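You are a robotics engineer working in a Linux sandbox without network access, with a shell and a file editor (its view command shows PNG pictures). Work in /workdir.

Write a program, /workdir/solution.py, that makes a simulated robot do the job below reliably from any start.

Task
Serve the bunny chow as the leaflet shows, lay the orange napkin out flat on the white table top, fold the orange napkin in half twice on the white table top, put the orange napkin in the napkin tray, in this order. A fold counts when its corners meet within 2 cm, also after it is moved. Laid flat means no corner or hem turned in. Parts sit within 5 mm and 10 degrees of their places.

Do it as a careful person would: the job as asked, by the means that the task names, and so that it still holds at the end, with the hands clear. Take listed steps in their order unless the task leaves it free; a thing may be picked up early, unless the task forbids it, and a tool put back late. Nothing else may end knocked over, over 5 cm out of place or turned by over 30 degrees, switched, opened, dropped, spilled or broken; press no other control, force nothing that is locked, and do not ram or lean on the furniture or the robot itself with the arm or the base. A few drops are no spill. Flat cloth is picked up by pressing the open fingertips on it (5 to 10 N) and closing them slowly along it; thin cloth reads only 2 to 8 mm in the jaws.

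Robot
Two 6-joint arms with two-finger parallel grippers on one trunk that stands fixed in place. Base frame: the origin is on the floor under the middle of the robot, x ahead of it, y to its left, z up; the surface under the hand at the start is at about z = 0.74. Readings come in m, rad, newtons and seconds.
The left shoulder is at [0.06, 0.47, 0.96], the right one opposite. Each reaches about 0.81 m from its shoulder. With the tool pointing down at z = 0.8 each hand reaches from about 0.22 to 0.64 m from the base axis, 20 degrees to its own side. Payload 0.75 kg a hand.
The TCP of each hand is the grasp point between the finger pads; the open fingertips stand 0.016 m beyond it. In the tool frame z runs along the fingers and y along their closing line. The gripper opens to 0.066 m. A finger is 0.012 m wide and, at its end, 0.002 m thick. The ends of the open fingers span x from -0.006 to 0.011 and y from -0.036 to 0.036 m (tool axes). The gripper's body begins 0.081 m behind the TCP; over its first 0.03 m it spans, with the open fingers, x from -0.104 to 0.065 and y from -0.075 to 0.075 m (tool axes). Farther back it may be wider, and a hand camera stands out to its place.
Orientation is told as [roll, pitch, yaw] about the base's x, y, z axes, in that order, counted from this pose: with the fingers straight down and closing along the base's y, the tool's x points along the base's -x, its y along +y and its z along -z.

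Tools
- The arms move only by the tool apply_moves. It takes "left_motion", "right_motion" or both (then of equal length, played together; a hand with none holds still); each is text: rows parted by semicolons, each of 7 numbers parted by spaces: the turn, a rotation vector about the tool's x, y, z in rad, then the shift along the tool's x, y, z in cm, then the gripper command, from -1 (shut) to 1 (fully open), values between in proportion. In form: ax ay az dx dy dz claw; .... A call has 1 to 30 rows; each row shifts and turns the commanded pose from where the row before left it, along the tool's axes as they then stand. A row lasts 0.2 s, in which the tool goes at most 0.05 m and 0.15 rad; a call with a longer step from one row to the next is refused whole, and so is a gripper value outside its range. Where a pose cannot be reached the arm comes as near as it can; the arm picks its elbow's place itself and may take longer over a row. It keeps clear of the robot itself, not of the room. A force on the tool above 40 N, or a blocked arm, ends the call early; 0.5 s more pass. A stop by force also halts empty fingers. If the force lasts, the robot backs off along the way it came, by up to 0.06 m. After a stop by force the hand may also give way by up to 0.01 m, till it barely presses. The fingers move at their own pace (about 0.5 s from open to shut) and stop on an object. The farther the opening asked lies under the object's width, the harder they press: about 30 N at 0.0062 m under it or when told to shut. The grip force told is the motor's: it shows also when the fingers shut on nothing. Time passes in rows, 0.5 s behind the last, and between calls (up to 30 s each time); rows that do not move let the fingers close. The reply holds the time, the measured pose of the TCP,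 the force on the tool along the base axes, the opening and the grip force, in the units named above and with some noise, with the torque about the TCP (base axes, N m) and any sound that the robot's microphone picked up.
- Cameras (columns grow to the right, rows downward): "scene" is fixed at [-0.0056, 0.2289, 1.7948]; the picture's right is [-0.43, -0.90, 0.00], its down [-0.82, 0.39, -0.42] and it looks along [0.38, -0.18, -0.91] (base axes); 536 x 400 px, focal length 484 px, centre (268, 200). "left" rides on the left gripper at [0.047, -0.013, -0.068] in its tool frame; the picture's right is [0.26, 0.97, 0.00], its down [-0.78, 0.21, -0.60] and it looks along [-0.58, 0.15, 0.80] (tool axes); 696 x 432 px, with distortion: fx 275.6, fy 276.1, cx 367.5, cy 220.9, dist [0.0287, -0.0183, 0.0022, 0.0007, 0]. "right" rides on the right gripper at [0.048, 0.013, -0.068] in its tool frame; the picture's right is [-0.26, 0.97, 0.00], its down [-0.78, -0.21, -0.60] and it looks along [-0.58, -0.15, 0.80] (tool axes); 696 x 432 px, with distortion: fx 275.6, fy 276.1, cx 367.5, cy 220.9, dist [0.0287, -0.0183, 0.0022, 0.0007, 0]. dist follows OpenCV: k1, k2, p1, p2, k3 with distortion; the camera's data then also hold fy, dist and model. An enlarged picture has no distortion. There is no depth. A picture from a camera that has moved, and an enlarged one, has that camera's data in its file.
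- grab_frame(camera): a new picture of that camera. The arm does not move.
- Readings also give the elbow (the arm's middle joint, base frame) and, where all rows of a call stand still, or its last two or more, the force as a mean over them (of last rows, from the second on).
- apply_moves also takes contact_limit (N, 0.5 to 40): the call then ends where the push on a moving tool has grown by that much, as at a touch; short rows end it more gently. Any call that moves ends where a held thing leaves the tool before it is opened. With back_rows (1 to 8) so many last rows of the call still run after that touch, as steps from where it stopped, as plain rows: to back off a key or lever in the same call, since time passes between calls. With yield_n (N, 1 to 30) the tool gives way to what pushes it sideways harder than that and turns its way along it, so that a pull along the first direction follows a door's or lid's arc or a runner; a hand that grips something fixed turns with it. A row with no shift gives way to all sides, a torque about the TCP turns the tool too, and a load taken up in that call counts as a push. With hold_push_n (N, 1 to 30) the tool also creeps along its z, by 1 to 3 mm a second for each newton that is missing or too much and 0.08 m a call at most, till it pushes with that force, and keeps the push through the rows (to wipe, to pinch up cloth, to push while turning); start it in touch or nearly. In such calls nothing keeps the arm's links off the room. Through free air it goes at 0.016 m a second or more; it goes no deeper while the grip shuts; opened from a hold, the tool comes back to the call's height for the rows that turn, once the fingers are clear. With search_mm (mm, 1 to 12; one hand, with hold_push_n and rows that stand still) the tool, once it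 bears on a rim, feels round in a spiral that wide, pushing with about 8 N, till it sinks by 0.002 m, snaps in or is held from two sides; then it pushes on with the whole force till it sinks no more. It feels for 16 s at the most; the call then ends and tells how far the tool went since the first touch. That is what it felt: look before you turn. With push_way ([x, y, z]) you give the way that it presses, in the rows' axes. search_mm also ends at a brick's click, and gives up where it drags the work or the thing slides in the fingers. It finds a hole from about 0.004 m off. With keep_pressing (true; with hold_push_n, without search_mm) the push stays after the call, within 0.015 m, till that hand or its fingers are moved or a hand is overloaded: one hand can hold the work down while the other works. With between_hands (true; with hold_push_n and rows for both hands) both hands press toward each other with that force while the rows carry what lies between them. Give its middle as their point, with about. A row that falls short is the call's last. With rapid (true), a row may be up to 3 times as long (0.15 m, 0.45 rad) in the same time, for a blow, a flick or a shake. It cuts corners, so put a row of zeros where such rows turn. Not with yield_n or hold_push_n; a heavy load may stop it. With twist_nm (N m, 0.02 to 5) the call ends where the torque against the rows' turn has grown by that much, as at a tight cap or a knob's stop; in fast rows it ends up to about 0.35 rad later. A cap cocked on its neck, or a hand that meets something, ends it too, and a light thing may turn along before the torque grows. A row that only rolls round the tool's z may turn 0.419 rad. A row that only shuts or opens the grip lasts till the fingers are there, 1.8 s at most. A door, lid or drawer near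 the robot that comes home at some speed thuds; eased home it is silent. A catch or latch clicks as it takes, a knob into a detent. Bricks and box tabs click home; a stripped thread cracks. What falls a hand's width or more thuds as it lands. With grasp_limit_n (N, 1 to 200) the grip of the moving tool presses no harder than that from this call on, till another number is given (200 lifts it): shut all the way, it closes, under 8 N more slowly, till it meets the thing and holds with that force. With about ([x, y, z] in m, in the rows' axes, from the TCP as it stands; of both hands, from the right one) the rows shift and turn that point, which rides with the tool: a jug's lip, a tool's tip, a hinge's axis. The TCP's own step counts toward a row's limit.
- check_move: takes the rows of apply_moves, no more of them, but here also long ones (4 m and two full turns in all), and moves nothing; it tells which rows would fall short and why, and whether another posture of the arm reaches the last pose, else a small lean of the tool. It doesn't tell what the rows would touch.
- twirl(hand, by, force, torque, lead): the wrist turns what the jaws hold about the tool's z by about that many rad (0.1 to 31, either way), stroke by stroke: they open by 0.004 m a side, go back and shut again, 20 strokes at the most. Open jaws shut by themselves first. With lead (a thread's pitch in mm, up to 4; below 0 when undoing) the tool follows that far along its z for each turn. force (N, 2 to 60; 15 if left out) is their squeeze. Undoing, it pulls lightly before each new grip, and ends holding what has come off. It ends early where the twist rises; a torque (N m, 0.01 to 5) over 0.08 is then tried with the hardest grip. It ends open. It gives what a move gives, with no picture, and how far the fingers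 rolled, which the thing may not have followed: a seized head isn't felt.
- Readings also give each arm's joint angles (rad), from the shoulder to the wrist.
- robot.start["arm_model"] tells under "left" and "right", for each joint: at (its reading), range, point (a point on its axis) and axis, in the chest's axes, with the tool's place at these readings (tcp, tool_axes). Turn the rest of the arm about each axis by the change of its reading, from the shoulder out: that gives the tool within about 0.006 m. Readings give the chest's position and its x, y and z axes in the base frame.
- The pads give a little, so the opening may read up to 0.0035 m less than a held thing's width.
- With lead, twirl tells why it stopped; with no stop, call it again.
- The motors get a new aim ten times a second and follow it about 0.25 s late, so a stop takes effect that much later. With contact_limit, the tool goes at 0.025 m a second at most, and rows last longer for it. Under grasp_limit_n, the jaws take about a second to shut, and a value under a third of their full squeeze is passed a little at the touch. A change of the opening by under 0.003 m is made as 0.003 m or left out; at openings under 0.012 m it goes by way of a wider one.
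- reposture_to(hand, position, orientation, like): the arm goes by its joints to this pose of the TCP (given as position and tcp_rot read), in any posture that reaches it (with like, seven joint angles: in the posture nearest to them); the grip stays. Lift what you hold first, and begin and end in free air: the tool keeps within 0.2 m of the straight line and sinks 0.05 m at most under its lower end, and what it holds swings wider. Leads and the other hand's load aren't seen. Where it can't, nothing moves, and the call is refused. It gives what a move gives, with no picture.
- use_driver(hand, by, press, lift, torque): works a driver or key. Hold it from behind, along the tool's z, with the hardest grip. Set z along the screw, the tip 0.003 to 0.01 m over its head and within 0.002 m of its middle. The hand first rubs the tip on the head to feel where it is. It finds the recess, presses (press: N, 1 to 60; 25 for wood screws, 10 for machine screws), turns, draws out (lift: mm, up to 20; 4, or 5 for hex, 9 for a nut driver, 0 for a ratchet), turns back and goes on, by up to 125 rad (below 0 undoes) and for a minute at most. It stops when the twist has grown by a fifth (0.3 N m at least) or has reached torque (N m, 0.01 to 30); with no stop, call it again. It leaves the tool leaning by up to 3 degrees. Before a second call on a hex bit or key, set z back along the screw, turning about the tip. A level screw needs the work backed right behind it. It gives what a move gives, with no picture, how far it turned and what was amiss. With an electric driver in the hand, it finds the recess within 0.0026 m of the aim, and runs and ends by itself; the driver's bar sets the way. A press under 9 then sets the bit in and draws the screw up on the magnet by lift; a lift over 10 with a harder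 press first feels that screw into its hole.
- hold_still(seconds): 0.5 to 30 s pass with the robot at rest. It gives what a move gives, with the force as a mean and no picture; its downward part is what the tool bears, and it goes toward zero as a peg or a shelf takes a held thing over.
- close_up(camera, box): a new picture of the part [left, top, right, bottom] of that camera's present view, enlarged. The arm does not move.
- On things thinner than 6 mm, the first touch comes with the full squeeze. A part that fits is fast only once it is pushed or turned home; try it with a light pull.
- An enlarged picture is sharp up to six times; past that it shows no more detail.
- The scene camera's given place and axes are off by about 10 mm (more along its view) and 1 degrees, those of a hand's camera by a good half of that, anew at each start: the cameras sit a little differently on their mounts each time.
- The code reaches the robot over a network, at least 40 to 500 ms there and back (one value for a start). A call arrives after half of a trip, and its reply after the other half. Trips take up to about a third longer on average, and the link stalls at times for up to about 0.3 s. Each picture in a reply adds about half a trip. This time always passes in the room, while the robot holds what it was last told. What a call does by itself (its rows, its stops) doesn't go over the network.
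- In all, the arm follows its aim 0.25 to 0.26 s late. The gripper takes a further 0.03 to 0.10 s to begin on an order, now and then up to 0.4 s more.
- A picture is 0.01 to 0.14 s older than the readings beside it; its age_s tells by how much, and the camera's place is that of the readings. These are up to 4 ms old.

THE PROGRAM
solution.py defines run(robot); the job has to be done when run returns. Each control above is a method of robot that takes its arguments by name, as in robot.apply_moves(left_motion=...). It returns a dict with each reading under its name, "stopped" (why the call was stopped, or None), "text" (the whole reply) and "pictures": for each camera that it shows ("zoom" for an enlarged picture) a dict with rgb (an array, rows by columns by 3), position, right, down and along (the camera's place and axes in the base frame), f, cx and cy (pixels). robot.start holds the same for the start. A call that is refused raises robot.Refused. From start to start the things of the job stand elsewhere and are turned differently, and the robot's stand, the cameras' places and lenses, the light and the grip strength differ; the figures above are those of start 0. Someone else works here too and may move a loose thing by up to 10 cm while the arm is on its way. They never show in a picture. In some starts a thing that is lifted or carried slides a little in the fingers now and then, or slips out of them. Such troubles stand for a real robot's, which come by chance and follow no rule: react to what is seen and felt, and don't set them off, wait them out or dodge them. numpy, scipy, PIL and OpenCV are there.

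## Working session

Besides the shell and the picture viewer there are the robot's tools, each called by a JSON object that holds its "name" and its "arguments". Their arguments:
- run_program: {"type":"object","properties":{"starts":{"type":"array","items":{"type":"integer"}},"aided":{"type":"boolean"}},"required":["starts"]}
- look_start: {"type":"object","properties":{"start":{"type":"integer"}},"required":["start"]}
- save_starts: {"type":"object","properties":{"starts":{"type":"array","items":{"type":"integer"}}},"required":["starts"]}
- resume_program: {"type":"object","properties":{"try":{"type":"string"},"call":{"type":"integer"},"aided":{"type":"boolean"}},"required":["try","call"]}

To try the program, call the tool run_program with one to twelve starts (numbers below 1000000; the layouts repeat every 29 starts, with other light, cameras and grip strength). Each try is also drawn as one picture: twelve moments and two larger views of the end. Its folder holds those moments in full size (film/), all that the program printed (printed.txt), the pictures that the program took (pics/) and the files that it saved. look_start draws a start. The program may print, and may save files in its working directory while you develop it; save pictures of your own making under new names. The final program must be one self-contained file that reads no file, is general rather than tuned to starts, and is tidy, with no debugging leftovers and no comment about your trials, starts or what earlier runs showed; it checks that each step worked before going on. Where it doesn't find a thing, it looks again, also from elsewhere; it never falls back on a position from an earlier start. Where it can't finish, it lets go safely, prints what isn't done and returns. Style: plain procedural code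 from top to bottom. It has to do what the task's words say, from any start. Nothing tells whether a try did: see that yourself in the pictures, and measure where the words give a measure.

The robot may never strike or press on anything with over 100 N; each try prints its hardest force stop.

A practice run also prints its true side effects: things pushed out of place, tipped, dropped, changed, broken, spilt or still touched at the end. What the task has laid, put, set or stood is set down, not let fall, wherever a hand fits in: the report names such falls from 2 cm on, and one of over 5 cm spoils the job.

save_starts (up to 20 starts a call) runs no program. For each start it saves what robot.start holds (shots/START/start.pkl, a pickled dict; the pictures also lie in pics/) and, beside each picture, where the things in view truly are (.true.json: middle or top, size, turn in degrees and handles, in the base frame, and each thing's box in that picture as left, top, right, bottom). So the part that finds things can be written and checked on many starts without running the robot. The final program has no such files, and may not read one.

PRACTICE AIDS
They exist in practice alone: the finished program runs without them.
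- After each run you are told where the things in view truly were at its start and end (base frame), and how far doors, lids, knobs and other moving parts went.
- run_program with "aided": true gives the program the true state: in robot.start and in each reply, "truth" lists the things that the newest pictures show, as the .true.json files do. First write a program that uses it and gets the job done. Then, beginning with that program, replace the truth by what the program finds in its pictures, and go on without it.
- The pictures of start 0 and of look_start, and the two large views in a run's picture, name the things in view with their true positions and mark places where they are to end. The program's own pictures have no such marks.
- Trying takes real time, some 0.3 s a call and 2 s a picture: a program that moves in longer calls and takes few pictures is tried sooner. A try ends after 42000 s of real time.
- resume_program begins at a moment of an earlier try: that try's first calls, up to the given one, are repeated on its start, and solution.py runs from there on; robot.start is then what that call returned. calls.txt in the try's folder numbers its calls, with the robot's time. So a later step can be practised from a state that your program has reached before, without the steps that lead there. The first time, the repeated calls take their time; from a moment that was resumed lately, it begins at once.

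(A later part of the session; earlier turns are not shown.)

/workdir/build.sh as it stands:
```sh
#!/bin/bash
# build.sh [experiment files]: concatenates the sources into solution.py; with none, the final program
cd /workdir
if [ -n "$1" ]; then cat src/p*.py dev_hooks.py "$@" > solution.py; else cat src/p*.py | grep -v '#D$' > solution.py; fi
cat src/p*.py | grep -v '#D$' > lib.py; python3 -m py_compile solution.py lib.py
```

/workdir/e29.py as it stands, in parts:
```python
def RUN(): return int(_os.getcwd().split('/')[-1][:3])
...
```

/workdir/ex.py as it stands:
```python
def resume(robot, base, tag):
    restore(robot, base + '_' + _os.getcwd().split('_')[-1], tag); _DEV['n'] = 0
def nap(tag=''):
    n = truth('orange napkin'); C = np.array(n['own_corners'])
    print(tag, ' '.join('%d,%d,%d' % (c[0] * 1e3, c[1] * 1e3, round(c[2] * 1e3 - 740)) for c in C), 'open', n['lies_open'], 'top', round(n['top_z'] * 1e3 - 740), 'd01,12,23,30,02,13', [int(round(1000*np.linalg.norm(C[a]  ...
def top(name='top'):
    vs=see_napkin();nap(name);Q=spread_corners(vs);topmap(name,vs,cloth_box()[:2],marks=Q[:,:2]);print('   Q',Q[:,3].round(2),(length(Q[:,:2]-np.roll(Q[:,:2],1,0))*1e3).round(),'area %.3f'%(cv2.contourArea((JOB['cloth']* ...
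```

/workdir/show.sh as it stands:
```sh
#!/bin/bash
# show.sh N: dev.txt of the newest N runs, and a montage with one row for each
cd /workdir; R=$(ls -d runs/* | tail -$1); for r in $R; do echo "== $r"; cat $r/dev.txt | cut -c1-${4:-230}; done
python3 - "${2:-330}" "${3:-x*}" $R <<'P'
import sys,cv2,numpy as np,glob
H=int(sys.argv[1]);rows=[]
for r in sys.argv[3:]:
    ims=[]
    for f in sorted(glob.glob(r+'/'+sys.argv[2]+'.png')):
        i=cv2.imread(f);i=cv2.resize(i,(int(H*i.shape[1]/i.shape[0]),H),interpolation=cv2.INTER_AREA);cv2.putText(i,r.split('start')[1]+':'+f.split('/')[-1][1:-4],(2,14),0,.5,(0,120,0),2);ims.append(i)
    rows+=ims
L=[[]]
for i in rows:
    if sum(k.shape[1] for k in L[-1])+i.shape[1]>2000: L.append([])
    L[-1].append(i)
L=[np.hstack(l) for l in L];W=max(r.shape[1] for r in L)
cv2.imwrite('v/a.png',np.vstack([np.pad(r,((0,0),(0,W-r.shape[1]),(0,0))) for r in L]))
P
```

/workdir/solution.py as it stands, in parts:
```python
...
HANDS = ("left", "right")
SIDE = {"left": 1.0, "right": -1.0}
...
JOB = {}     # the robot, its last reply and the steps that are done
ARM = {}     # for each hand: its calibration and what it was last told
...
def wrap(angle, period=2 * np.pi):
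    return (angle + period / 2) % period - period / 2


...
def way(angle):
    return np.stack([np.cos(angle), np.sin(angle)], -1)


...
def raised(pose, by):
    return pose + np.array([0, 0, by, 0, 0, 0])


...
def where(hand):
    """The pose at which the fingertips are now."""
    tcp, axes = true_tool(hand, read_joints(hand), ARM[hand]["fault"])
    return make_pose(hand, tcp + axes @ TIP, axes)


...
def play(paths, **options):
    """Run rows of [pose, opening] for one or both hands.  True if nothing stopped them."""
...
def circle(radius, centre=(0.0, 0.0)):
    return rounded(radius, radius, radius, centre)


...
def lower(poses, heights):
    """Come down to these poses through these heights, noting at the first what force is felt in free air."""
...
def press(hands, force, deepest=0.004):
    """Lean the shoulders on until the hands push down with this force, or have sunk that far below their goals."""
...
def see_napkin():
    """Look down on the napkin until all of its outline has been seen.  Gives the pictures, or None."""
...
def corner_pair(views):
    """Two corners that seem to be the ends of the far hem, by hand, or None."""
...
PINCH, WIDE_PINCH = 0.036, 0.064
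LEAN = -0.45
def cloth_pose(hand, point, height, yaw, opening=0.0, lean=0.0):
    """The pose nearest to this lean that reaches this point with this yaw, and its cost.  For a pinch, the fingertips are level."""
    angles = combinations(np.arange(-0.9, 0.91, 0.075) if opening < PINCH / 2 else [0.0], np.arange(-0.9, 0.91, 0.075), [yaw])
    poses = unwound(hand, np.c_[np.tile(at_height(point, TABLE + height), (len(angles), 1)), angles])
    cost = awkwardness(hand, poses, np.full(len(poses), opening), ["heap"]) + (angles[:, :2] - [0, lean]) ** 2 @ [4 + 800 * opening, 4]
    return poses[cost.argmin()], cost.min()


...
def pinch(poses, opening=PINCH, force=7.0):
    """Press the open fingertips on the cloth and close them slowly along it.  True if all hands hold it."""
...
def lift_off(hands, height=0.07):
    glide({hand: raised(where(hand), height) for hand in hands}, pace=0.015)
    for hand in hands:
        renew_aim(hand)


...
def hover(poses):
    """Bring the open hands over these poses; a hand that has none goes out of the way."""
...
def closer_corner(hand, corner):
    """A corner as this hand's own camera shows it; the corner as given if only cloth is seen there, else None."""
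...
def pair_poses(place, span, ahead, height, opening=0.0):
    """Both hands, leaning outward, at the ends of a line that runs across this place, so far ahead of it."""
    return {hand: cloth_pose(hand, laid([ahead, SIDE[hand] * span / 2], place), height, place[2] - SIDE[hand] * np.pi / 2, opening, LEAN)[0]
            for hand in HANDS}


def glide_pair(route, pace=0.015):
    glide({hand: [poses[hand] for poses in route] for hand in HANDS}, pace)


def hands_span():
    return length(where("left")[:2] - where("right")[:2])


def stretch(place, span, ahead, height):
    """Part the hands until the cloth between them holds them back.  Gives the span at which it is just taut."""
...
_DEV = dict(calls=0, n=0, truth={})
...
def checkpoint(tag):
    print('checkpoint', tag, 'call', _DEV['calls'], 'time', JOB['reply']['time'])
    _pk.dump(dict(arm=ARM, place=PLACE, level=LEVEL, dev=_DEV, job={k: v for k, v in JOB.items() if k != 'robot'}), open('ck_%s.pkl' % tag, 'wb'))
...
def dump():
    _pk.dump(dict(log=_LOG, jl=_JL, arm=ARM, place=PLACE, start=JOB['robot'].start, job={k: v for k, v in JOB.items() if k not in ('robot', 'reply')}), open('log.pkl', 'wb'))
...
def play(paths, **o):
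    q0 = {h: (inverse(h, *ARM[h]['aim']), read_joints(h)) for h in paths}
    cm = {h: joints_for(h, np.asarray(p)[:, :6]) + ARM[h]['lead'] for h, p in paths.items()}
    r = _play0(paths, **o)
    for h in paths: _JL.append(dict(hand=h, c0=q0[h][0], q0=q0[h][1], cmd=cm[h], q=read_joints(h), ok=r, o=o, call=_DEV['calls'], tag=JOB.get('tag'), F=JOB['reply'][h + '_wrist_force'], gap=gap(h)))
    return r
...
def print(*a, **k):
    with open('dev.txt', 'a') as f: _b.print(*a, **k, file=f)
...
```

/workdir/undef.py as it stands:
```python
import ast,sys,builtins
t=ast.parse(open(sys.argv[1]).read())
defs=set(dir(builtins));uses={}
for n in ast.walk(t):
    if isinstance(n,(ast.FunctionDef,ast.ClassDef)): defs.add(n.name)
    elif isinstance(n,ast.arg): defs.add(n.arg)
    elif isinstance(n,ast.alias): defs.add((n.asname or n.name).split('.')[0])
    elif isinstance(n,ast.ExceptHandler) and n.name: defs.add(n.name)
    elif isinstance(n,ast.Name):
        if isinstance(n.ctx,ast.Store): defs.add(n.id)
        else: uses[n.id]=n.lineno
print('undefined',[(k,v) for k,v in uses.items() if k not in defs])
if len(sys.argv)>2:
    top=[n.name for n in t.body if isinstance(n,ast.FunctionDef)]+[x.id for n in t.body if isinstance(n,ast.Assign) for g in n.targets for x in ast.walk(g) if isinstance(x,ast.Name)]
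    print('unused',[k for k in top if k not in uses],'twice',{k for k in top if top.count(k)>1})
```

View /workdir/v/a.png

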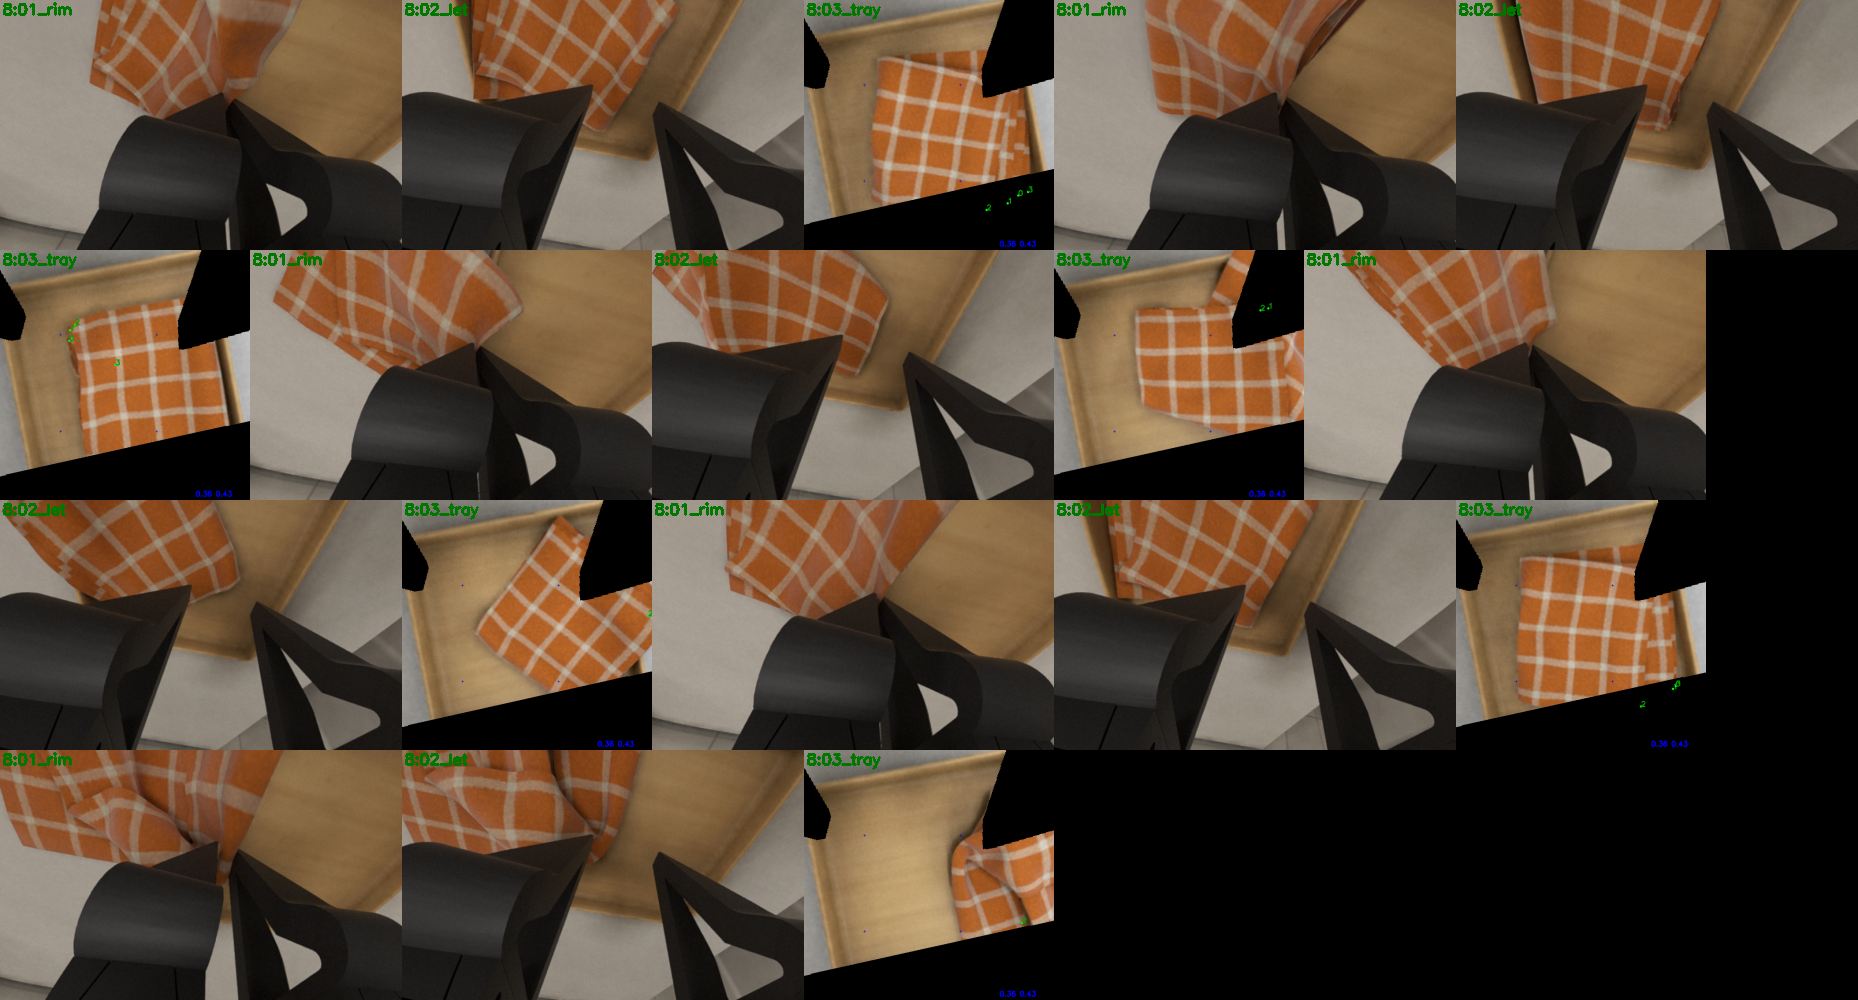

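```bash
cd /workdir && for r in 071_start2 071_start6; do echo == $r; sed -n '/checkpoint flat/,$p' runs/$r/dev.txt | grep -v "stop:\|slide\|push\|TRUE\|behind\|END" | cut -c1-150 | head -14; done; for s in 0 2 3 5 6 7 9 10; do echo == $s; grep -A4 "^LAY" runs/071_start$s/dev.txt | grep "^LAY" | head -4 | cut -c1-150; done; grep -h "NAPKIN" runs/071_*/dev.txt | cut -c1-120
```

```text
== 071_start2
checkpoint flat call 341 time 632.5
   fold costs [np.float64(0.1), np.float64(113.5)]
   corner left [ 0.     0.002 -0.08   0.069]
   corner right [-0.002  0.     0.     0.034]
 gap [0.0017, 0.0017]
   pinched 300,164,9 300,-113,4 549,-121,3 556,169,2 open 0.88 top 16 d01,12,23,30,02,13 [277, 249, 290, 256, 378, 381]
   lifted 362,166,75 358,-115,71 549,-121,3 556,169,2 open 0.69 top 79 d01,12,23,30,02,13 [281, 203, 290, 207, 350, 353]
   apex 432,161,148 415,-116,140 545,-119,3 560,169,1 open 0.47 top 152 d01,12,23,30,02,13 [278, 189, 288, 195, 335, 349]
   late 513,160,63 499,-117,61 545,-119,3 560,169,1 open 0.45 top 67 d01,12,23,30,02,13 [277, 74, 288, 78, 287, 299]
   land left [[-0.014  0.     0.08  -0.095]]
   land right [[-0.014  0.002  0.16   0.429]]
   down 526,160,31 512,-116,29 545,-119,3 563,169,2 open 0.45 top 36 d01,12,23,30,02,13 [276, 42, 289, 48, 281, 291]
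   dropped 521,153,21 502,-112,9 547,-118,3 563,170,2 open 0.46 top 26 d01,12,23,30,02,13 [266, 46, 288, 49, 273, 289]
L2 share 0.434 [0.71 0.9  0.76 0.66] [-19. -13.  -2.  -1.] 538,165,9 526,-117,11 539,-122,3 564,169,3 open 0.46 top 20 d01,12,23,30,02,13 [282, 16, 29
== 071_start6
checkpoint flat call 580 time 956.9
   fold costs [np.float64(0.9), np.float64(402.0)]
   corner left [ 0.002  0.004 -0.08   0.088]
   corner right [ 0.    -0.002  0.08   0.028]
 gap [0.0019, 0.0017]
   pinched 363,187,12 345,-83,1 583,-120,1 620,161,2 open 0.87 top 16 d01,12,23,30,02,13 [271, 241, 283, 259, 378, 368]
   lifted 424,180,78 404,-94,64 583,-120,1 620,161,3 open 0.69 top 79 d01,12,23,30,02,13 [275, 192, 283, 211, 348, 340]
   apex 481,165,154 471,-93,143 582,-119,1 620,161,3 open 0.5 top 155 d01,12,23,30,02,13 [258, 182, 283, 205, 338, 326]
   late 564,157,68 555,-101,58 582,-119,1 620,161,4 open 0.47 top 70 d01,12,23,30,02,13 [258, 66, 283, 85, 285, 275]
   land left [[-0.002  0.002  0.4    0.516]]
   land right [[-0.03  -0.006 -0.24   0.345]]
   down 587,156,30 552,-111,20 583,-119,2 624,158,4 open 0.47 top 31 d01,12,23,30,02,13 [269, 37, 280, 45, 276, 279]
   dropped 586,156,33 552,-100,21 583,-119,2 624,159,7 open 0.47 top 33 d01,12,23,30,02,13 [259, 41, 281, 46, 277, 269]
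L2 share 0.462 [0.33 0.67 0.76 0.43] [ -7.   9. -32.   3.] 636,149,11 601,-113,10 584,-122,1 628,166,2 open 0.49 top 21 d01,12,23,30,02,13 [264, 21, 2
== 0
LAY share 0.263 [0.   0.53 0.87 0.  ] 447,205,1 422,133,9 506,51,1 531,258,3 open 0.28 top 65 d01,12,23,30,02,13 [77, 118, 209, 99, 165, 166]
LAY share 0.914 [0.33 0.92 0.91 0.5 ] 292,160,1 299,-131,1 572,-132,1 553,135,1 open 0.96 top 12 d01,12,23,30,02,13 [291, 273, 268, 262, 405, 368]
LAY share 0.918 [0.   0.91 0.9  0.53] 292,163,1 304,-126,1 583,-121,1 554,146,1 open 0.96 top 12 d01,12,23,30,02,13 [289, 279, 269, 263, 407, 369]
LAY share 0.825 [0.57 0.87 0.96 0.47] 362,208,1 309,-79,1 574,-124,1 578,138,1 open 0.87 top 21 d01,12,23,30,02,13 [292, 269, 262, 227, 394, 346]
== 2
LAY share 0.259 [0.89 0.46 0.79 0.  ] 427,206,1 385,115,22 442,46,1 521,225,4 open 0.27 top 78 d01,12,23,30,02,13 [102, 92, 196, 96, 161, 176]
LAY share 0.941 [0.75 0.91 0.95 0.  ] 300,182,1 293,-108,1 580,-115,4 581,175,1 open 0.96 top 9 d01,12,23,30,02,13 [290, 287, 290, 281, 408, 404]
LAY share 0.947 [0.71 0.91 0.97 0.32] 296,176,1 293,-118,1 572,-121,2 587,167,2 open 0.97 top 11 d01,12,23,30,02,13 [294, 279, 288, 291, 405, 409]
== 3
LAY share 0.277 [0.   0.68 0.31 0.83] 348,197,1 331,107,6 410,60,3 429,270,1 open 0.3 top 61 d01,12,23,30,02,13 [92, 92, 211, 109, 150, 190]
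LAY share 0.891 [0.   0.   0.96 0.68] 294,172,1 229,-70,1 513,-106,2 516,161,1 open 0.92 top 23 d01,12,23,30,02,13 [251, 286, 267, 222, 354, 368]
LAY share 0.859 [0.   0.92 0.96 0.64] 287,226,1 243,-63,1 509,-108,1 531,153,1 open 0.88 top 19 d01,12,23,30,02,13 [292, 270, 262, 255, 401, 360]
LAY share 0.830 [0.41 0.9  0.94 0.5 ] 285,197,1 267,-98,1 520,-110,1 532,143,1 open 0.86 top 20 d01,12,23,30,02,13 [296, 253, 253, 253, 387, 358]
== 5
LAY share 0.270 [0.75 0.55 0.83 0.69] 442,82,0 400,23,14 485,-80,1 515,132,3 open 0.29 top 69 d01,12,23,30,02,13 [74, 134, 214, 89, 168, 159]
LAY share 0.866 [0.   0.51 0.95 0.65] 376,204,1 282,-54,1 571,-101,1 551,158,1 open 0.89 top 19 d01,12,23,30,02,13 [275, 293, 260, 181, 362, 342]
LAY share 0.873 [0.   0.56 0.96 0.53] 360,209,1 299,-71,1 584,-95,1 568,152,1 open 0.89 top 18 d01,12,23,30,02,13 [287, 286, 248, 216, 378, 349]
LAY share 0.841 [0.71 0.89 0.9  0.51] 327,204,1 306,-88,1 577,-106,1 542,144,4 open 0.86 top 21 d01,12,23,30,02,13 [293, 272, 252, 223, 398, 331]
== 6
LAY share 0.270 [0.   0.47 0.85 0.  ] 536,255,0 564,155,6 599,95,1 620,304,1 open 0.29 top 65 d01,12,23,30,02,13 [104, 70, 210, 97, 172, 159]
LAY share 0.361 [0.9 0.  0.  0. ] 535,250,1 545,139,1 512,22,1 657,252,1 open 0.39 top 60 d01,12,23,30,02,13 [111, 122, 272, 122, 229, 159]
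LAY share 0.924 [0.36 0.85 0.98 0.41] 340,184,1 338,-106,1 621,-111,1 622,173,1 open 0.96 top 9 d01,12,23,30,02,13 [290, 283, 284, 282, 407, 398]
LAY share 0.932 [0.7  0.84 0.93 0.  ] 347,191,1 340,-102,1 622,-112,1 635,179,1 open 0.98 top 9 d01,12,23,30,02,13 [293, 282, 291, 288, 409, 407]
== 7
LAY share 0.318 [0.82 0.   0.77 0.  ] 371,318,1 307,247,0 361,182,1 507,354,1 open 0.33 top 61 d01,12,23,30,02,13 [96, 85, 226, 141, 136, 227]
LAY share 0.447 [0.   0.   0.33 0.88] 369,317,1 306,260,1 442,96,3 513,335,1 open 0.47 top 53 d01,12,23,30,02,13 [85, 213, 249, 145, 233, 220]
LAY share 0.405 [0.  0.  0.  0.4] 618,177,1 415,104,2 569,-112,24 396,76,12 open 0.43 top 31 d01,12,23,30,02,13 [216, 266, 256, 244, 294, 35]
LAY share 0.412 [0.43 0.   0.   0.  ] 594,197,1 373,40,5 543,-170,26 388,40,5 open 0.43 top 32 d01,12,23,30,02,13 [271, 271, 262, 259, 371, 15]
== 9
LAY share 0.317 [0.62 0.93 0.   0.84] 319,87,1 363,-29,17 400,-47,1 400,174,1 open 0.33 top 59 d01,12,23,30,02,13 [125, 44, 221, 119, 157, 207]
LAY share 0.897 [0.44 0.86 0.96 0.73] 239,163,1 247,-128,1 527,-124,1 510,148,1 open 0.94 top 13 d01,12,23,30,02,13 [291, 280, 273, 271, 407, 381]
LAY share 0.927 [0.46 0.88 0.98 0.71] 243,167,1 250,-121,1 537,-119,1 519,159,1 open 0.96 top 9 d01,12,23,30,02,13 [288, 287, 279, 276, 410, 388]
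LAY share 0.928 [0.44 0.91 0.97 0.39] 247,173,1 257,-115,1 544,-110,1 525,167,0 open 0.96 top 9 d01,12,23,30,02,13 [288, 287, 278, 278, 410, 389]
== 10
LAY share 0.282 [0.   0.   0.82 0.  ] 455,267,1 415,215,15 449,127,1 553,300,0 open 0.3 top 51 d01,12,23,30,02,13 [67, 95, 202, 103, 140, 163]
LAY share 0.356 [0.37 0.   0.8  0.  ] 454,264,1 415,209,12 458,55,1 577,277,1 open 0.38 top 46 d01,12,23,30,02,13 [68, 160, 252, 124, 209, 176]
LAY share 0.898 [0.   0.91 0.94 0.49] 308,204,1 294,-84,1 572,-111,1 566,156,1 open 0.92 top 17 d01,12,23,30,02,13 [288, 279, 267, 262, 411, 363]
LAY share 0.867 [0.44 0.94 0.98 0.  ] 318,206,1 291,-83,1 526,-113,1 557,139,1 open 0.88 top 16 d01,12,23,30,02,13 [290, 237, 254, 248, 381, 346]
NAPKIN spot [0.42 0.03] 0.18400000000000008 [ 0.6165 -0.157  -0.028 ] [0.3809 0.4343 0.2224]
NAPKIN spot [0.42 0.03] 0.22900000000000012 [ 0.6462 -0.187  -0.1   ] [0.496  0.5072 1.5176]
NAPKIN spot [0.42 0.03] 0.18100000000000008 [ 0.6134 -0.1525  0.028 ] [0.3471 0.4648 0.2013]
NAPKIN spot [0.3674 0.03  ] 0.18100000000000008 [ 0.5524 -0.127   0.044 ] [0.3636 0.4409 1.0885]
NAPKIN spot [0.42 0.03] 0.1990000000000001 [ 0.6165 -0.1555  0.028 ] [0.4489 0.3461 0.3003]
NAPKIN spot [0.42 0.03] 0.22900000000000012 [ 0.6611 -0.2455  0.044 ] [0.4275 0.376  1.0005]
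NAPKIN spot [0.465 0.03 ] 0.28000000000000014 [ 0.7149 -0.136   0.028 ] [0.4958 0.5109 1.4922]
NAPKIN spot [0.42 0.03] 0.17500000000000007 [ 0.6106 -0.016  -0.004 ] [0.3343 0.5624 0.3411]
NAPKIN spot [0.365  0.0191] 0.17800000000000007 [ 0.5408 -0.2155 -0.004 ] [0.36   0.3249 1.41  ]
```

```bash
cd /workdir && grep -H "checkpoint room" runs/071_*/dev.txt | cut -c6-60 && cat > e33.py <<'E'
V={}
def corner_pose(hand,corner):
    hem,side=corner[2]+SIDE[hand]*np.pi/4,corner[2]-SIDE[hand]*np.pi/4
    plans=[]
    for twist in np.arange(-0.6,0.61,0.15):
        inset=np.array([V['aside'],V['outer']])+V['opening']/2*np.abs([np.sin(twist),np.cos(twist)])
        pose,cost=cloth_pose(hand,corner[:2]+inset@way(np.array([hem,side])),0.0,hem+twist,V['opening'],LEAN)
        plans.append((pose,cost+4*abs(twist)))
    return min(plans,key=lambda plan:plan[1])
def tips(tag,hand='left'):
    p=JOB['robot'].close_up(camera=hand,box=[250,110,500,330])['pictures']['zoom'];_DEV['n']+=1;cv2.imwrite('x%02d_%s.png'%(_DEV['n'],tag),p['rgb'][...,::-1])
def lay_once():
    print('VARIANT',V)
    views=see_napkin();pair=corner_pair(views);nap('heap')
    hover({h:corner_pose(h,pair[h])[0] for h in HANDS})
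    seen={h:closer_corner(h,pair[h]) for h in HANDS}
    poses={h:corner_pose(h,seen[h])[0] for h in HANDS};print('   twist',[round(float(wrap(poses[h][5]-seen[h][2]-SIDE[h]*np.pi/4)),2) for h in HANDS])
    tips('before');pinch(poses,V['opening'],V['force']);nap('   pinched');tips('pinched')
    place,span=np.r_[JOB['spot'],0.0],min(0.22,hands_span())
    glide_pair([{h:raised(where(h),0.04) for h in HANDS},pair_poses(place,span,-0.11,0.31)],0.02)
    span=stretch(place,span,-0.11,0.31);nap('   hang %.3f'%span);tips('hang')
    end=0.149-V['outer']-V['opening']/2-0.004
    glide_pair([pair_poses(place,span,a,h) for a,h in((-0.163,0.29),(-0.078,0.188),(0.022,0.104),(end+0.006,0.05))],0.02)
    glide_pair([pair_poses(place,span,end,0.02)],0.01);nap('   low');tips('low')
    poses=pair_poses(place,span,end,0.0,PINCH/3)
    lower(poses,[0.014,0.003]);press(poses,4.0,0.012)
    steps=np.linspace(0.3,1,8)[:,None];o=V['opening']+0.01
    play({h:np.r_[ARM[h]['goal'],0.0]+steps*np.r_[o/2,0,0,0,0,0,o] for h in poses});lift_off(poses)
    JOB['cloth']=JOB['spot']+circle(0.1);vs,Q=top('laid');JOB['Q']=Q;checkpoint('laid')
E
cat > e34.py <<'E'
def run(robot):
    resume(robot,'071','room')
    V.update(zip(('outer','opening','aside','force'),[(.005,.036,.013,7.),(.018,.048,.013,9.),(.018,.048,.024,9.)][(RUN()-92)%3]))
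    try: lay_once()
    finally: dump()
E
./build.sh ex.py e29.py e33.py e34.py && python3 undef.py solution.py; ls runs | tail -1
```

```text
071_start0/dev.txt:checkpoint room call 231 time 337.6
071_start10/dev.txt:checkpoint room call 273 time 431.6
071_start2/dev.txt:checkpoint room call 254 time 441.3
071_start3/dev.txt:checkpoint room call 257 time 353.6
071_start4/dev.txt:checkpoint room call 218 time 327.1
071_start5/dev.txt:checkpoint room call 225 time 388.8
071_start6/dev.txt:checkpoint room call 317 time 488.6
071_start7/dev.txt:checkpoint room call 306 time 563.0
071_start9/dev.txt:checkpoint room call 235 time 324.8
undefined []
091_start8
```

{"name": "resume_program", "arguments": {"try": "071_start0", "call": 231, "aided": true}}

```text
start 0: the program ran to its end; ended at 432 s after 55 calls; force stops 0; side effects: none; picture: runs/092_start0/film.png
truly, at the start (base frame, m): serving board middle [0.292, -0.208, 0.748], turned -93.0 degrees; curry-filled loaf middle [0.448, -0.098, 0.77], turned 59.0 degrees; bread plug middle [0.383, 0.008, 0.752], turned -14.0 degrees; sambal spoon middle [0.485, -0.198, 0.746], turned -155.0 degrees; carrot sambal dish middle [0.55, -0.083, 0.756], turned 143.0 degrees; chutney dish middle [0.382, -0.402, 0.756], turned -6.0 degrees; raita dish middle [0.277, -0.375, 0.756], turned -136.0 degrees; orange napkin middle [0.471, 0.186, 0.759], its own corners [[0.447, 0.205, 0.741], [0.422, 0.133, 0.749], [0.506, 0.051, 0.741], [0.531, 0.258, 0.743]], 28% lying open; tray top [0.389, 0.428, 0.745], turned -78.0 degrees; napkin tray middle [0.389, 0.428, 0.754], turned -78.0 degrees; leaflet middle [0.715, -0.168, 0.873], turned -92.0 degrees
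truly, at the end (base frame, m): serving board middle [0.287, -0.284, 0.748], turned -92.0 degrees; curry-filled loaf middle [0.289, -0.221, 0.779], turned -92.0 degrees; bread plug middle [0.289, -0.223, 0.812], turned 88.0 degrees; sambal spoon middle [0.229, -0.323, 0.755], turned -92.0 degrees; carrot sambal dish middle [0.337, -0.298, 0.765], turned 169.0 degrees; chutney dish middle [0.334, -0.362, 0.765], turned -106.0 degrees; raita dish middle [0.282, -0.329, 0.765], turned 134.0 degrees; orange napkin middle [0.45, 0.036, 0.742], its own corners [[0.317, 0.192, 0.741], [0.298, -0.098, 0.741], [0.577, -0.119, 0.741], [0.586, 0.163, 0.741]], 92% lying open; white table top top [0.506, 0.04, 0.74], turned -90.0 degrees; tray top [0.389, 0.428, 0.745], turned -78.0 degrees; leaflet middle [0.715, -0.168, 0.873], turned -92.0 degrees
```

{"name": "resume_program", "arguments": {"try": "071_start0", "call": 231, "aided": true}}

```text
start 0: the program ran to its end; ended at 438 s after 58 calls; force stops 0; side effects: none; picture: runs/093_start0/film.png
truly, at the start (base frame, m): serving board middle [0.292, -0.208, 0.748], turned -93.0 degrees; curry-filled loaf middle [0.448, -0.098, 0.77], turned 59.0 degrees; bread plug middle [0.383, 0.008, 0.752], turned -14.0 degrees; sambal spoon middle [0.485, -0.198, 0.746], turned -155.0 degrees; carrot sambal dish middle [0.55, -0.083, 0.756], turned 143.0 degrees; chutney dish middle [0.382, -0.402, 0.756], turned -6.0 degrees; raita dish middle [0.277, -0.375, 0.756], turned -136.0 degrees; orange napkin middle [0.471, 0.186, 0.759], its own corners [[0.447, 0.205, 0.741], [0.422, 0.133, 0.749], [0.506, 0.051, 0.741], [0.531, 0.258, 0.743]], 28% lying open; tray top [0.389, 0.428, 0.745],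 turned -78.0 degrees; napkin tray middle [0.389, 0.428, 0.754], turned -78.0 degrees; leaflet middle [0.715, -0.168, 0.873], turned -92.0 degrees
truly, at the end (base frame, m): serving board middle [0.287, -0.284, 0.748], turned -92.0 degrees; curry-filled loaf middle [0.289, -0.221, 0.779], turned -92.0 degrees; bread plug middle [0.289, -0.223, 0.812], turned 88.0 degrees; sambal spoon middle [0.229, -0.323, 0.755], turned -92.0 degrees; carrot sambal dish middle [0.337, -0.298, 0.765], turned 169.0 degrees; chutney dish middle [0.334, -0.362, 0.765], turned -106.0 degrees; raita dish middle [0.282, -0.329, 0.765], turned 134.0 degrees; orange napkin middle [0.444, 0.019, 0.742], its own corners [[0.326, 0.161, 0.741], [0.302, -0.124, 0.741], [0.591, -0.13, 0.741], [0.567, 0.147, 0.741]], 94% lying open; white table top top [0.506, 0.04, 0.74], turned -90.0 degrees; tray top [0.389, 0.428, 0.745], turned -78.0 degrees; leaflet middle [0.715, -0.168, 0.873], turned -92.0 degrees
```

{"name": "resume_program", "arguments": {"try": "071_start0", "call": 231, "aided": true}}

```text
start 0: the program ran to its end; ended at 425 s after 51 calls; force stops 0; side effects: none; picture: runs/094_start0/film.png
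truly, at the start (base frame, m): serving board middle [0.292, -0.208, 0.748], turned -93.0 degrees; curry-filled loaf middle [0.448, -0.098, 0.77], turned 59.0 degrees; bread plug middle [0.383, 0.008, 0.752], turned -14.0 degrees; sambal spoon middle [0.485, -0.198, 0.746], turned -155.0 degrees; carrot sambal dish middle [0.55, -0.083, 0.756], turned 143.0 degrees; chutney dish middle [0.382, -0.402, 0.756], turned -6.0 degrees; raita dish middle [0.277, -0.375, 0.756], turned -136.0 degrees; orange napkin middle [0.471, 0.186, 0.759], its own corners [[0.447, 0.205, 0.741], [0.422, 0.133, 0.749], [0.506, 0.051, 0.741], [0.531, 0.258, 0.743]], 28% lying open; tray top [0.389, 0.428, 0.745], turned -78.0 degrees; napkin tray middle [0.389, 0.428, 0.754], turned -78.0 degrees; leaflet middle [0.715, -0.168, 0.873], turned -92.0 degrees
truly, at the end (base frame, m): serving board middle [0.287, -0.284, 0.748], turned -92.0 degrees; curry-filled loaf middle [0.289, -0.221, 0.779], turned -92.0 degrees; bread plug middle [0.289, -0.223, 0.812], turned 88.0 degrees; sambal spoon middle [0.229, -0.323, 0.755], turned -92.0 degrees; carrot sambal dish middle [0.337, -0.298, 0.765], turned 169.0 degrees; chutney dish middle [0.334, -0.362, 0.765], turned -106.0 degrees; raita dish middle [0.282, -0.329, 0.765], turned 134.0 degrees; orange napkin middle [0.382, -0.035, 0.753], its own corners [[0.32, 0.031, 0.741], [0.363, -0.171, 0.741], [0.555, -0.079, 0.752], [0.373, -0.051, 0.741]], 44% lying open; white table top top [0.506, 0.04, 0.74], turned -90.0 degrees; tray top [0.389, 0.428, 0.745], turned -78.0 degrees
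```

{"name": "resume_program", "arguments": {"try": "071_start5", "call": 225, "aided": true}}

```text
start 5: the program ran to its end; ended at 497 s after 56 calls; force stops 0; side effects: none; picture: runs/095_start5/film.png
truly, at the start (base frame, m): serving board middle [0.329, -0.271, 0.748], turned -88.0 degrees; curry-filled loaf middle [0.518, -0.321, 0.77], turned -5.0 degrees; bread plug middle [0.604, -0.318, 0.752], turned -85.0 degrees; sambal spoon middle [0.504, -0.141, 0.746], turned 44.0 degrees; carrot sambal dish middle [0.59, -0.513, 0.756], turned 118.0 degrees; chutney dish middle [0.546, -0.425, 0.756], turned -122.0 degrees; raita dish middle [0.296, -0.529, 0.756], turned -164.0 degrees; orange napkin middle [0.461, 0.053, 0.763], its own corners [[0.442, 0.082, 0.74], [0.4, 0.023, 0.754], [0.485, -0.08, 0.741], [0.515, 0.132, 0.743]], 29% lying open; white table top top [0.556, -0.06, 0.74], turned -90.0 degrees; tray top [0.428, 0.373, 0.745], turned -123.0 degrees; napkin tray middle [0.428, 0.373, 0.754], turned -123.0 degrees
truly, at the end (base frame, m): serving board middle [0.329, -0.286, 0.748], turned -87.0 degrees; curry-filled loaf middle [0.325, -0.223, 0.779], turned -87.0 degrees; bread plug middle [0.326, -0.225, 0.812], turned 93.0 degrees; sambal spoon middle [0.275, -0.329, 0.755], turned -87.0 degrees; carrot sambal dish middle [0.379, -0.295, 0.765], turned 31.0 degrees; chutney dish middle [0.382, -0.359, 0.765], turned 151.0 degrees; raita dish middle [0.327, -0.33, 0.765], turned 137.0 degrees; orange napkin middle [0.455, 0.055, 0.742], its own corners [[0.344, 0.212, 0.742], [0.3, -0.072, 0.741], [0.575, -0.108, 0.741], [0.603, 0.158, 0.746]], 90% lying open; white table top top [0.556, -0.06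, 0.74], turned -90.0 degrees; tray top [0.428, 0.373, 0.745], turned -123.0 degrees
```

{"name": "resume_program", "arguments": {"try": "071_start5", "call": 225, "aided": true}}

```text
start 5: the program ran to its end; ended at 501 s after 56 calls; force stops 0; side effects: none; picture: runs/096_start5/film.png
truly, at the start (base frame, m): serving board middle [0.329, -0.271, 0.748], turned -88.0 degrees; curry-filled loaf middle [0.518, -0.321, 0.77], turned -5.0 degrees; bread plug middle [0.604, -0.318, 0.752], turned -85.0 degrees; sambal spoon middle [0.504, -0.141, 0.746], turned 44.0 degrees; carrot sambal dish middle [0.59, -0.513, 0.756], turned 118.0 degrees; chutney dish middle [0.546, -0.425, 0.756], turned -122.0 degrees; raita dish middle [0.296, -0.529, 0.756], turned -164.0 degrees; orange napkin middle [0.461, 0.053, 0.763], its own corners [[0.442, 0.082, 0.74], [0.4, 0.023, 0.754], [0.485, -0.08, 0.741], [0.515, 0.132, 0.743]], 29% lying open; white table top top [0.556, -0.06, 0.74], turned -90.0 degrees; tray top [0.428, 0.373, 0.745], turned -123.0 degrees; napkin tray middle [0.428, 0.373, 0.754], turned -123.0 degrees
truly, at the end (base frame, m): serving board middle [0.329, -0.286, 0.748], turned -87.0 degrees; curry-filled loaf middle [0.325, -0.223, 0.779], turned -87.0 degrees; bread plug middle [0.326, -0.225, 0.812], turned 93.0 degrees; sambal spoon middle [0.275, -0.329, 0.755], turned -87.0 degrees; carrot sambal dish middle [0.379, -0.295, 0.765], turned 31.0 degrees; chutney dish middle [0.382, -0.359, 0.765], turned 151.0 degrees; raita dish middle [0.327, -0.33, 0.765], turned 137.0 degrees; orange napkin middle [0.472, 0.056, 0.743], its own corners [[0.381, 0.235, 0.741], [0.303, -0.042, 0.741], [0.52, -0.123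, 0.741], [0.611, 0.122, 0.747]], 80% lying open; white table top top [0.556, -0.06, 0.74], turned -90.0 degrees; tray top [0.428, 0.373, 0.745], turned -123.0 degrees; napkin tray middle [0.428, 0.373, 0.754], turned -123.0 degrees
```

{"name": "resume_program", "arguments": {"try": "071_start5", "call": 225, "aided": true}}

```text
start 5: the program ran to its end; ended at 502 s after 57 calls; force stops 0; side effects: none; picture: runs/097_start5/film.png
truly, at the start (base frame, m): serving board middle [0.329, -0.271, 0.748], turned -88.0 degrees; curry-filled loaf middle [0.518, -0.321, 0.77], turned -5.0 degrees; bread plug middle [0.604, -0.318, 0.752], turned -85.0 degrees; sambal spoon middle [0.504, -0.141, 0.746], turned 44.0 degrees; carrot sambal dish middle [0.59, -0.513, 0.756], turned 118.0 degrees; chutney dish middle [0.546, -0.425, 0.756], turned -122.0 degrees; raita dish middle [0.296, -0.529, 0.756], turned -164.0 degrees; orange napkin middle [0.461, 0.053, 0.763], its own corners [[0.442, 0.082, 0.74], [0.4, 0.023, 0.754], [0.485, -0.08, 0.741], [0.515, 0.132, 0.743]], 29% lying open; white table top top [0.556, -0.06, 0.74], turned -90.0 degrees; tray top [0.428, 0.373, 0.745], turned -123.0 degrees; napkin tray middle [0.428, 0.373, 0.754], turned -123.0 degrees
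truly, at the end (base frame, m): serving board middle [0.329, -0.286, 0.748], turned -87.0 degrees; curry-filled loaf middle [0.325, -0.223, 0.779], turned -87.0 degrees; bread plug middle [0.326, -0.225, 0.812], turned 93.0 degrees; sambal spoon middle [0.275, -0.329, 0.755], turned -87.0 degrees; carrot sambal dish middle [0.379, -0.295, 0.765], turned 31.0 degrees; chutney dish middle [0.382, -0.359, 0.765], turned 151.0 degrees; raita dish middle [0.327, -0.33, 0.765], turned 137.0 degrees; orange napkin middle [0.449, 0.051, 0.742], its own corners [[0.324, 0.211, 0.741], [0.299, -0.075, 0.741], [0.578, -0.109, 0.742], [0.514, 0.138, 0.741]], 84% lying open; white table top top [0.556, -0.06, 0.74], turned -90.0 degrees
```

```bash
cd /workdir && ./show.sh 6 250 'x*' 170 | grep -v "stop:\|corner\|checkp"
```

```text
== runs/092_start0
VARIANT {'outer': 0.005, 'opening': 0.036, 'aside': 0.013, 'force': 7.0}
heap 447,205,1 422,133,9 506,51,1 531,258,3 open 0.28 top 65 d01,12,23,30,02,13 [77, 118, 209, 99, 165, 166]
   twist [-0.0, 0.0]
   touch [(array([ 2. , -2.1,  0.5]), 9.2), (array([3.1, 2.7, 4.6]), 6.3)] gap [0.002, 0.0024]
   pinched 447,205,1 422,133,9 494,71,0 513,256,0 open 0.28 top 60 d01,12,23,30,02,13 [77, 95, 186, 83, 142, 153]
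   hang 0.274 331,171,57 279,-99,56 303,-123,308 322,165,306 open 0.11 top 321 d01,12,23,30,02,13 [275, 254, 289, 249, 388, 366]
   low 314,187,1 298,-102,1 536,-125,6 558,160,15 open 0.84 top 28 d01,12,23,30,02,13 [289, 239, 286, 246, 383, 369]
laid 317,192,1 298,-98,1 577,-119,1 586,163,1 open 0.92 top 13 d01,12,23,30,02,13 [291, 280, 282, 271, 405, 389]
   Q [0.   0.92 0.96 0.62] [278. 269. 288. 277.] area 0.885
== runs/093_start0
VARIANT {'outer': 0.018, 'opening': 0.048, 'aside': 0.013, 'force': 9.0}
heap 447,205,1 422,133,9 506,51,1 531,258,3 open 0.28 top 65 d01,12,23,30,02,13 [77, 118, 209, 99, 165, 166]
   twist [0.0, 0.0]
   touch [(array([ 2.5, -0. ,  0.6]), 9.0), (array([1.8, 3.2, 4.9]), 8.7)] gap [0.0022, 0.0044]
   pinched 447,205,1 422,133,9 493,67,1 507,266,4 open 0.27 top 61 d01,12,23,30,02,13 [77, 97, 200, 86, 145, 158]
   hang 0.282 325,154,74 285,-115,77 330,-131,305 312,164,279 open 0.12 top 323 d01,12,23,30,02,13 [272, 233, 297, 206, 367, 346]
   low 329,159,1 303,-124,1 542,-135,8 540,149,1 open 0.81 top 30 d01,12,23,30,02,13 [284, 239, 284, 211, 363, 362]
laid 326,161,1 302,-124,1 591,-130,1 567,147,1 open 0.94 top 17 d01,12,23,30,02,13 [286, 289, 278, 241, 394, 379]
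   Q [0.   0.88 0.9  0.72] [286. 246. 288. 286.] area 0.891
== runs/094_start0
VARIANT {'outer': 0.018, 'opening': 0.048, 'aside': 0.024, 'force': 9.0}
heap 447,205,1 422,133,9 506,51,1 531,258,3 open 0.28 top 65 d01,12,23,30,02,13 [77, 118, 209, 99, 165, 166]
   twist [0.0, 0.0]
   touch [(array([1.6, 0.5, 1.5]), 8.8), (array([3. , 3. , 5.2]), 8.5)] gap [0.0011, 0.0029]
   pinched 443,199,1 420,129,10 498,75,1 560,246,4 open 0.28 top 58 d01,12,23,30,02,13 [74, 95, 182, 126, 136, 183]
   hang 0.139 321,55,1 306,-125,88 323,-83,302 305,-62,60 open 0.15 top 328 d01,12,23,30,02,13 [200, 219, 244, 132, 331, 69]
   low 320,31,1 363,-171,1 538,-86,15 375,-51,0 open 0.43 top 56 d01,12,23,30,02,13 [207, 195, 167, 99, 248, 121]
laid 320,31,1 363,-171,1 555,-79,12 373,-51,1 open 0.44 top 55 d01,12,23,30,02,13 [207, 213, 184, 98, 260, 120]
   Q [0.   0.48 0.4  0.38] [ 32. 284. 146. 294.] area 0.411
== runs/095_start5
VARIANT {'outer': 0.005, 'opening': 0.036, 'aside': 0.013, 'force': 7.0}
heap 442,82,0 400,23,14 485,-80,1 515,132,3 open 0.29 top 69 d01,12,23,30,02,13 [74, 134, 214, 89, 168, 159]
   twist [0.0, 0.0]
   touch [(array([ 1.2, -0.7,  4.8]), 8.0), (array([ 1.1, -0.9,  3.4]), 6.1)] gap [0.0023, 0.0064]
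   pinched 442,82,0 399,24,13 475,-61,0 516,124,2 open 0.31 top 64 d01,12,23,30,02,13 [73, 115, 189, 85, 147, 154]
   hang 0.242 339,187,91 288,-57,57 308,-108,307 318,148,288 open 0.14 top 333 d01,12,23,30,02,13 [252, 256, 257, 202, 367, 310]
   low 345,212,3 300,-72,1 539,-109,13 552,144,1 open 0.81 top 31 d01,12,23,30,02,13 [288, 242, 254, 218, 375, 332]
laid 344,212,2 300,-72,1 575,-108,1 603,158,6 open 0.9 top 16 d01,12,23,30,02,13 [287, 277, 268, 265, 395, 380]
   Q [0.   0.63 0.94 0.56] [274. 262. 295. 276.] area 0.874
== runs/096_start5
VARIANT {'outer': 0.018, 'opening': 0.048, 'aside': 0.013, 'force': 9.0}
heap 442,82,0 400,23,14 485,-80,1 515,132,3 open 0.29 top 69 d01,12,23,30,02,13 [74, 134, 214, 89, 168, 159]
   twist [-0.0, 0.0]
   touch [(array([ 1.4, -1. ,  4.5]), 10.7), (array([3.6, 3. , 3.7]), 9.3)] gap [0.0071, 0.0018]
   pinched 441,81,1 394,29,13 460,-60,1 527,134,9 open 0.32 top 57 d01,12,23,30,02,13 [71, 111, 205, 101, 142, 169]
   hang 0.258 325,199,114 288,-58,83 306,-126,293 346,154,265 open 0.11 top 324 d01,12,23,30,02,13 [261, 221, 284, 159, 372, 285]
   low 341,214,1 309,-70,1 520,-126,1 576,153,3 open 0.73 top 31 d01,12,23,30,02,13 [286, 218, 285, 243, 384, 348]
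laid 381,235,1 303,-42,1 520,-123,1 611,122,7 open 0.8 top 26 d01,12,23,30,02,13 [288, 232, 261, 256, 384, 349]
   Q [0.43 0.79 0.94 0.42] [314. 210. 290. 242.] area 0.782
== runs/097_start5
VARIANT {'outer': 0.018, 'opening': 0.048, 'aside': 0.024, 'force': 9.0}
heap 442,82,0 400,23,14 485,-80,1 515,132,3 open 0.29 top 69 d01,12,23,30,02,13 [74, 134, 214, 89, 168, 159]
   twist [0.0, 0.0]
   touch [(array([ 3.5, -3.2,  4.5]), 9.2), (array([1.8, 1.4, 3.4]), 8.2)] gap [0.0078, 0.0032]
   pinched 441,81,1 393,25,15 472,-65,8 533,129,9 open 0.32 top 58 d01,12,23,30,02,13 [75, 120, 203, 104, 149, 175]
   hang 0.233 330,193,106 282,-59,83 322,-114,282 319,157,259 open 0.11 top 326 d01,12,23,30,02,13 [258, 210, 272, 158, 354, 281]
   low 332,211,1 303,-73,1 543,-115,1 520,142,0 open 0.75 top 33 d01,12,23,30,02,13 [285, 244, 258, 200, 388, 305]
laid 324,211,1 299,-75,1 578,-109,2 514,138,1 open 0.84 top 19 d01,12,23,30,02,13 [287, 281, 255, 204, 409, 303]
   Q [0.42 0.92 0.92 0.76] [305. 215. 287. 280.] area 0.825
```

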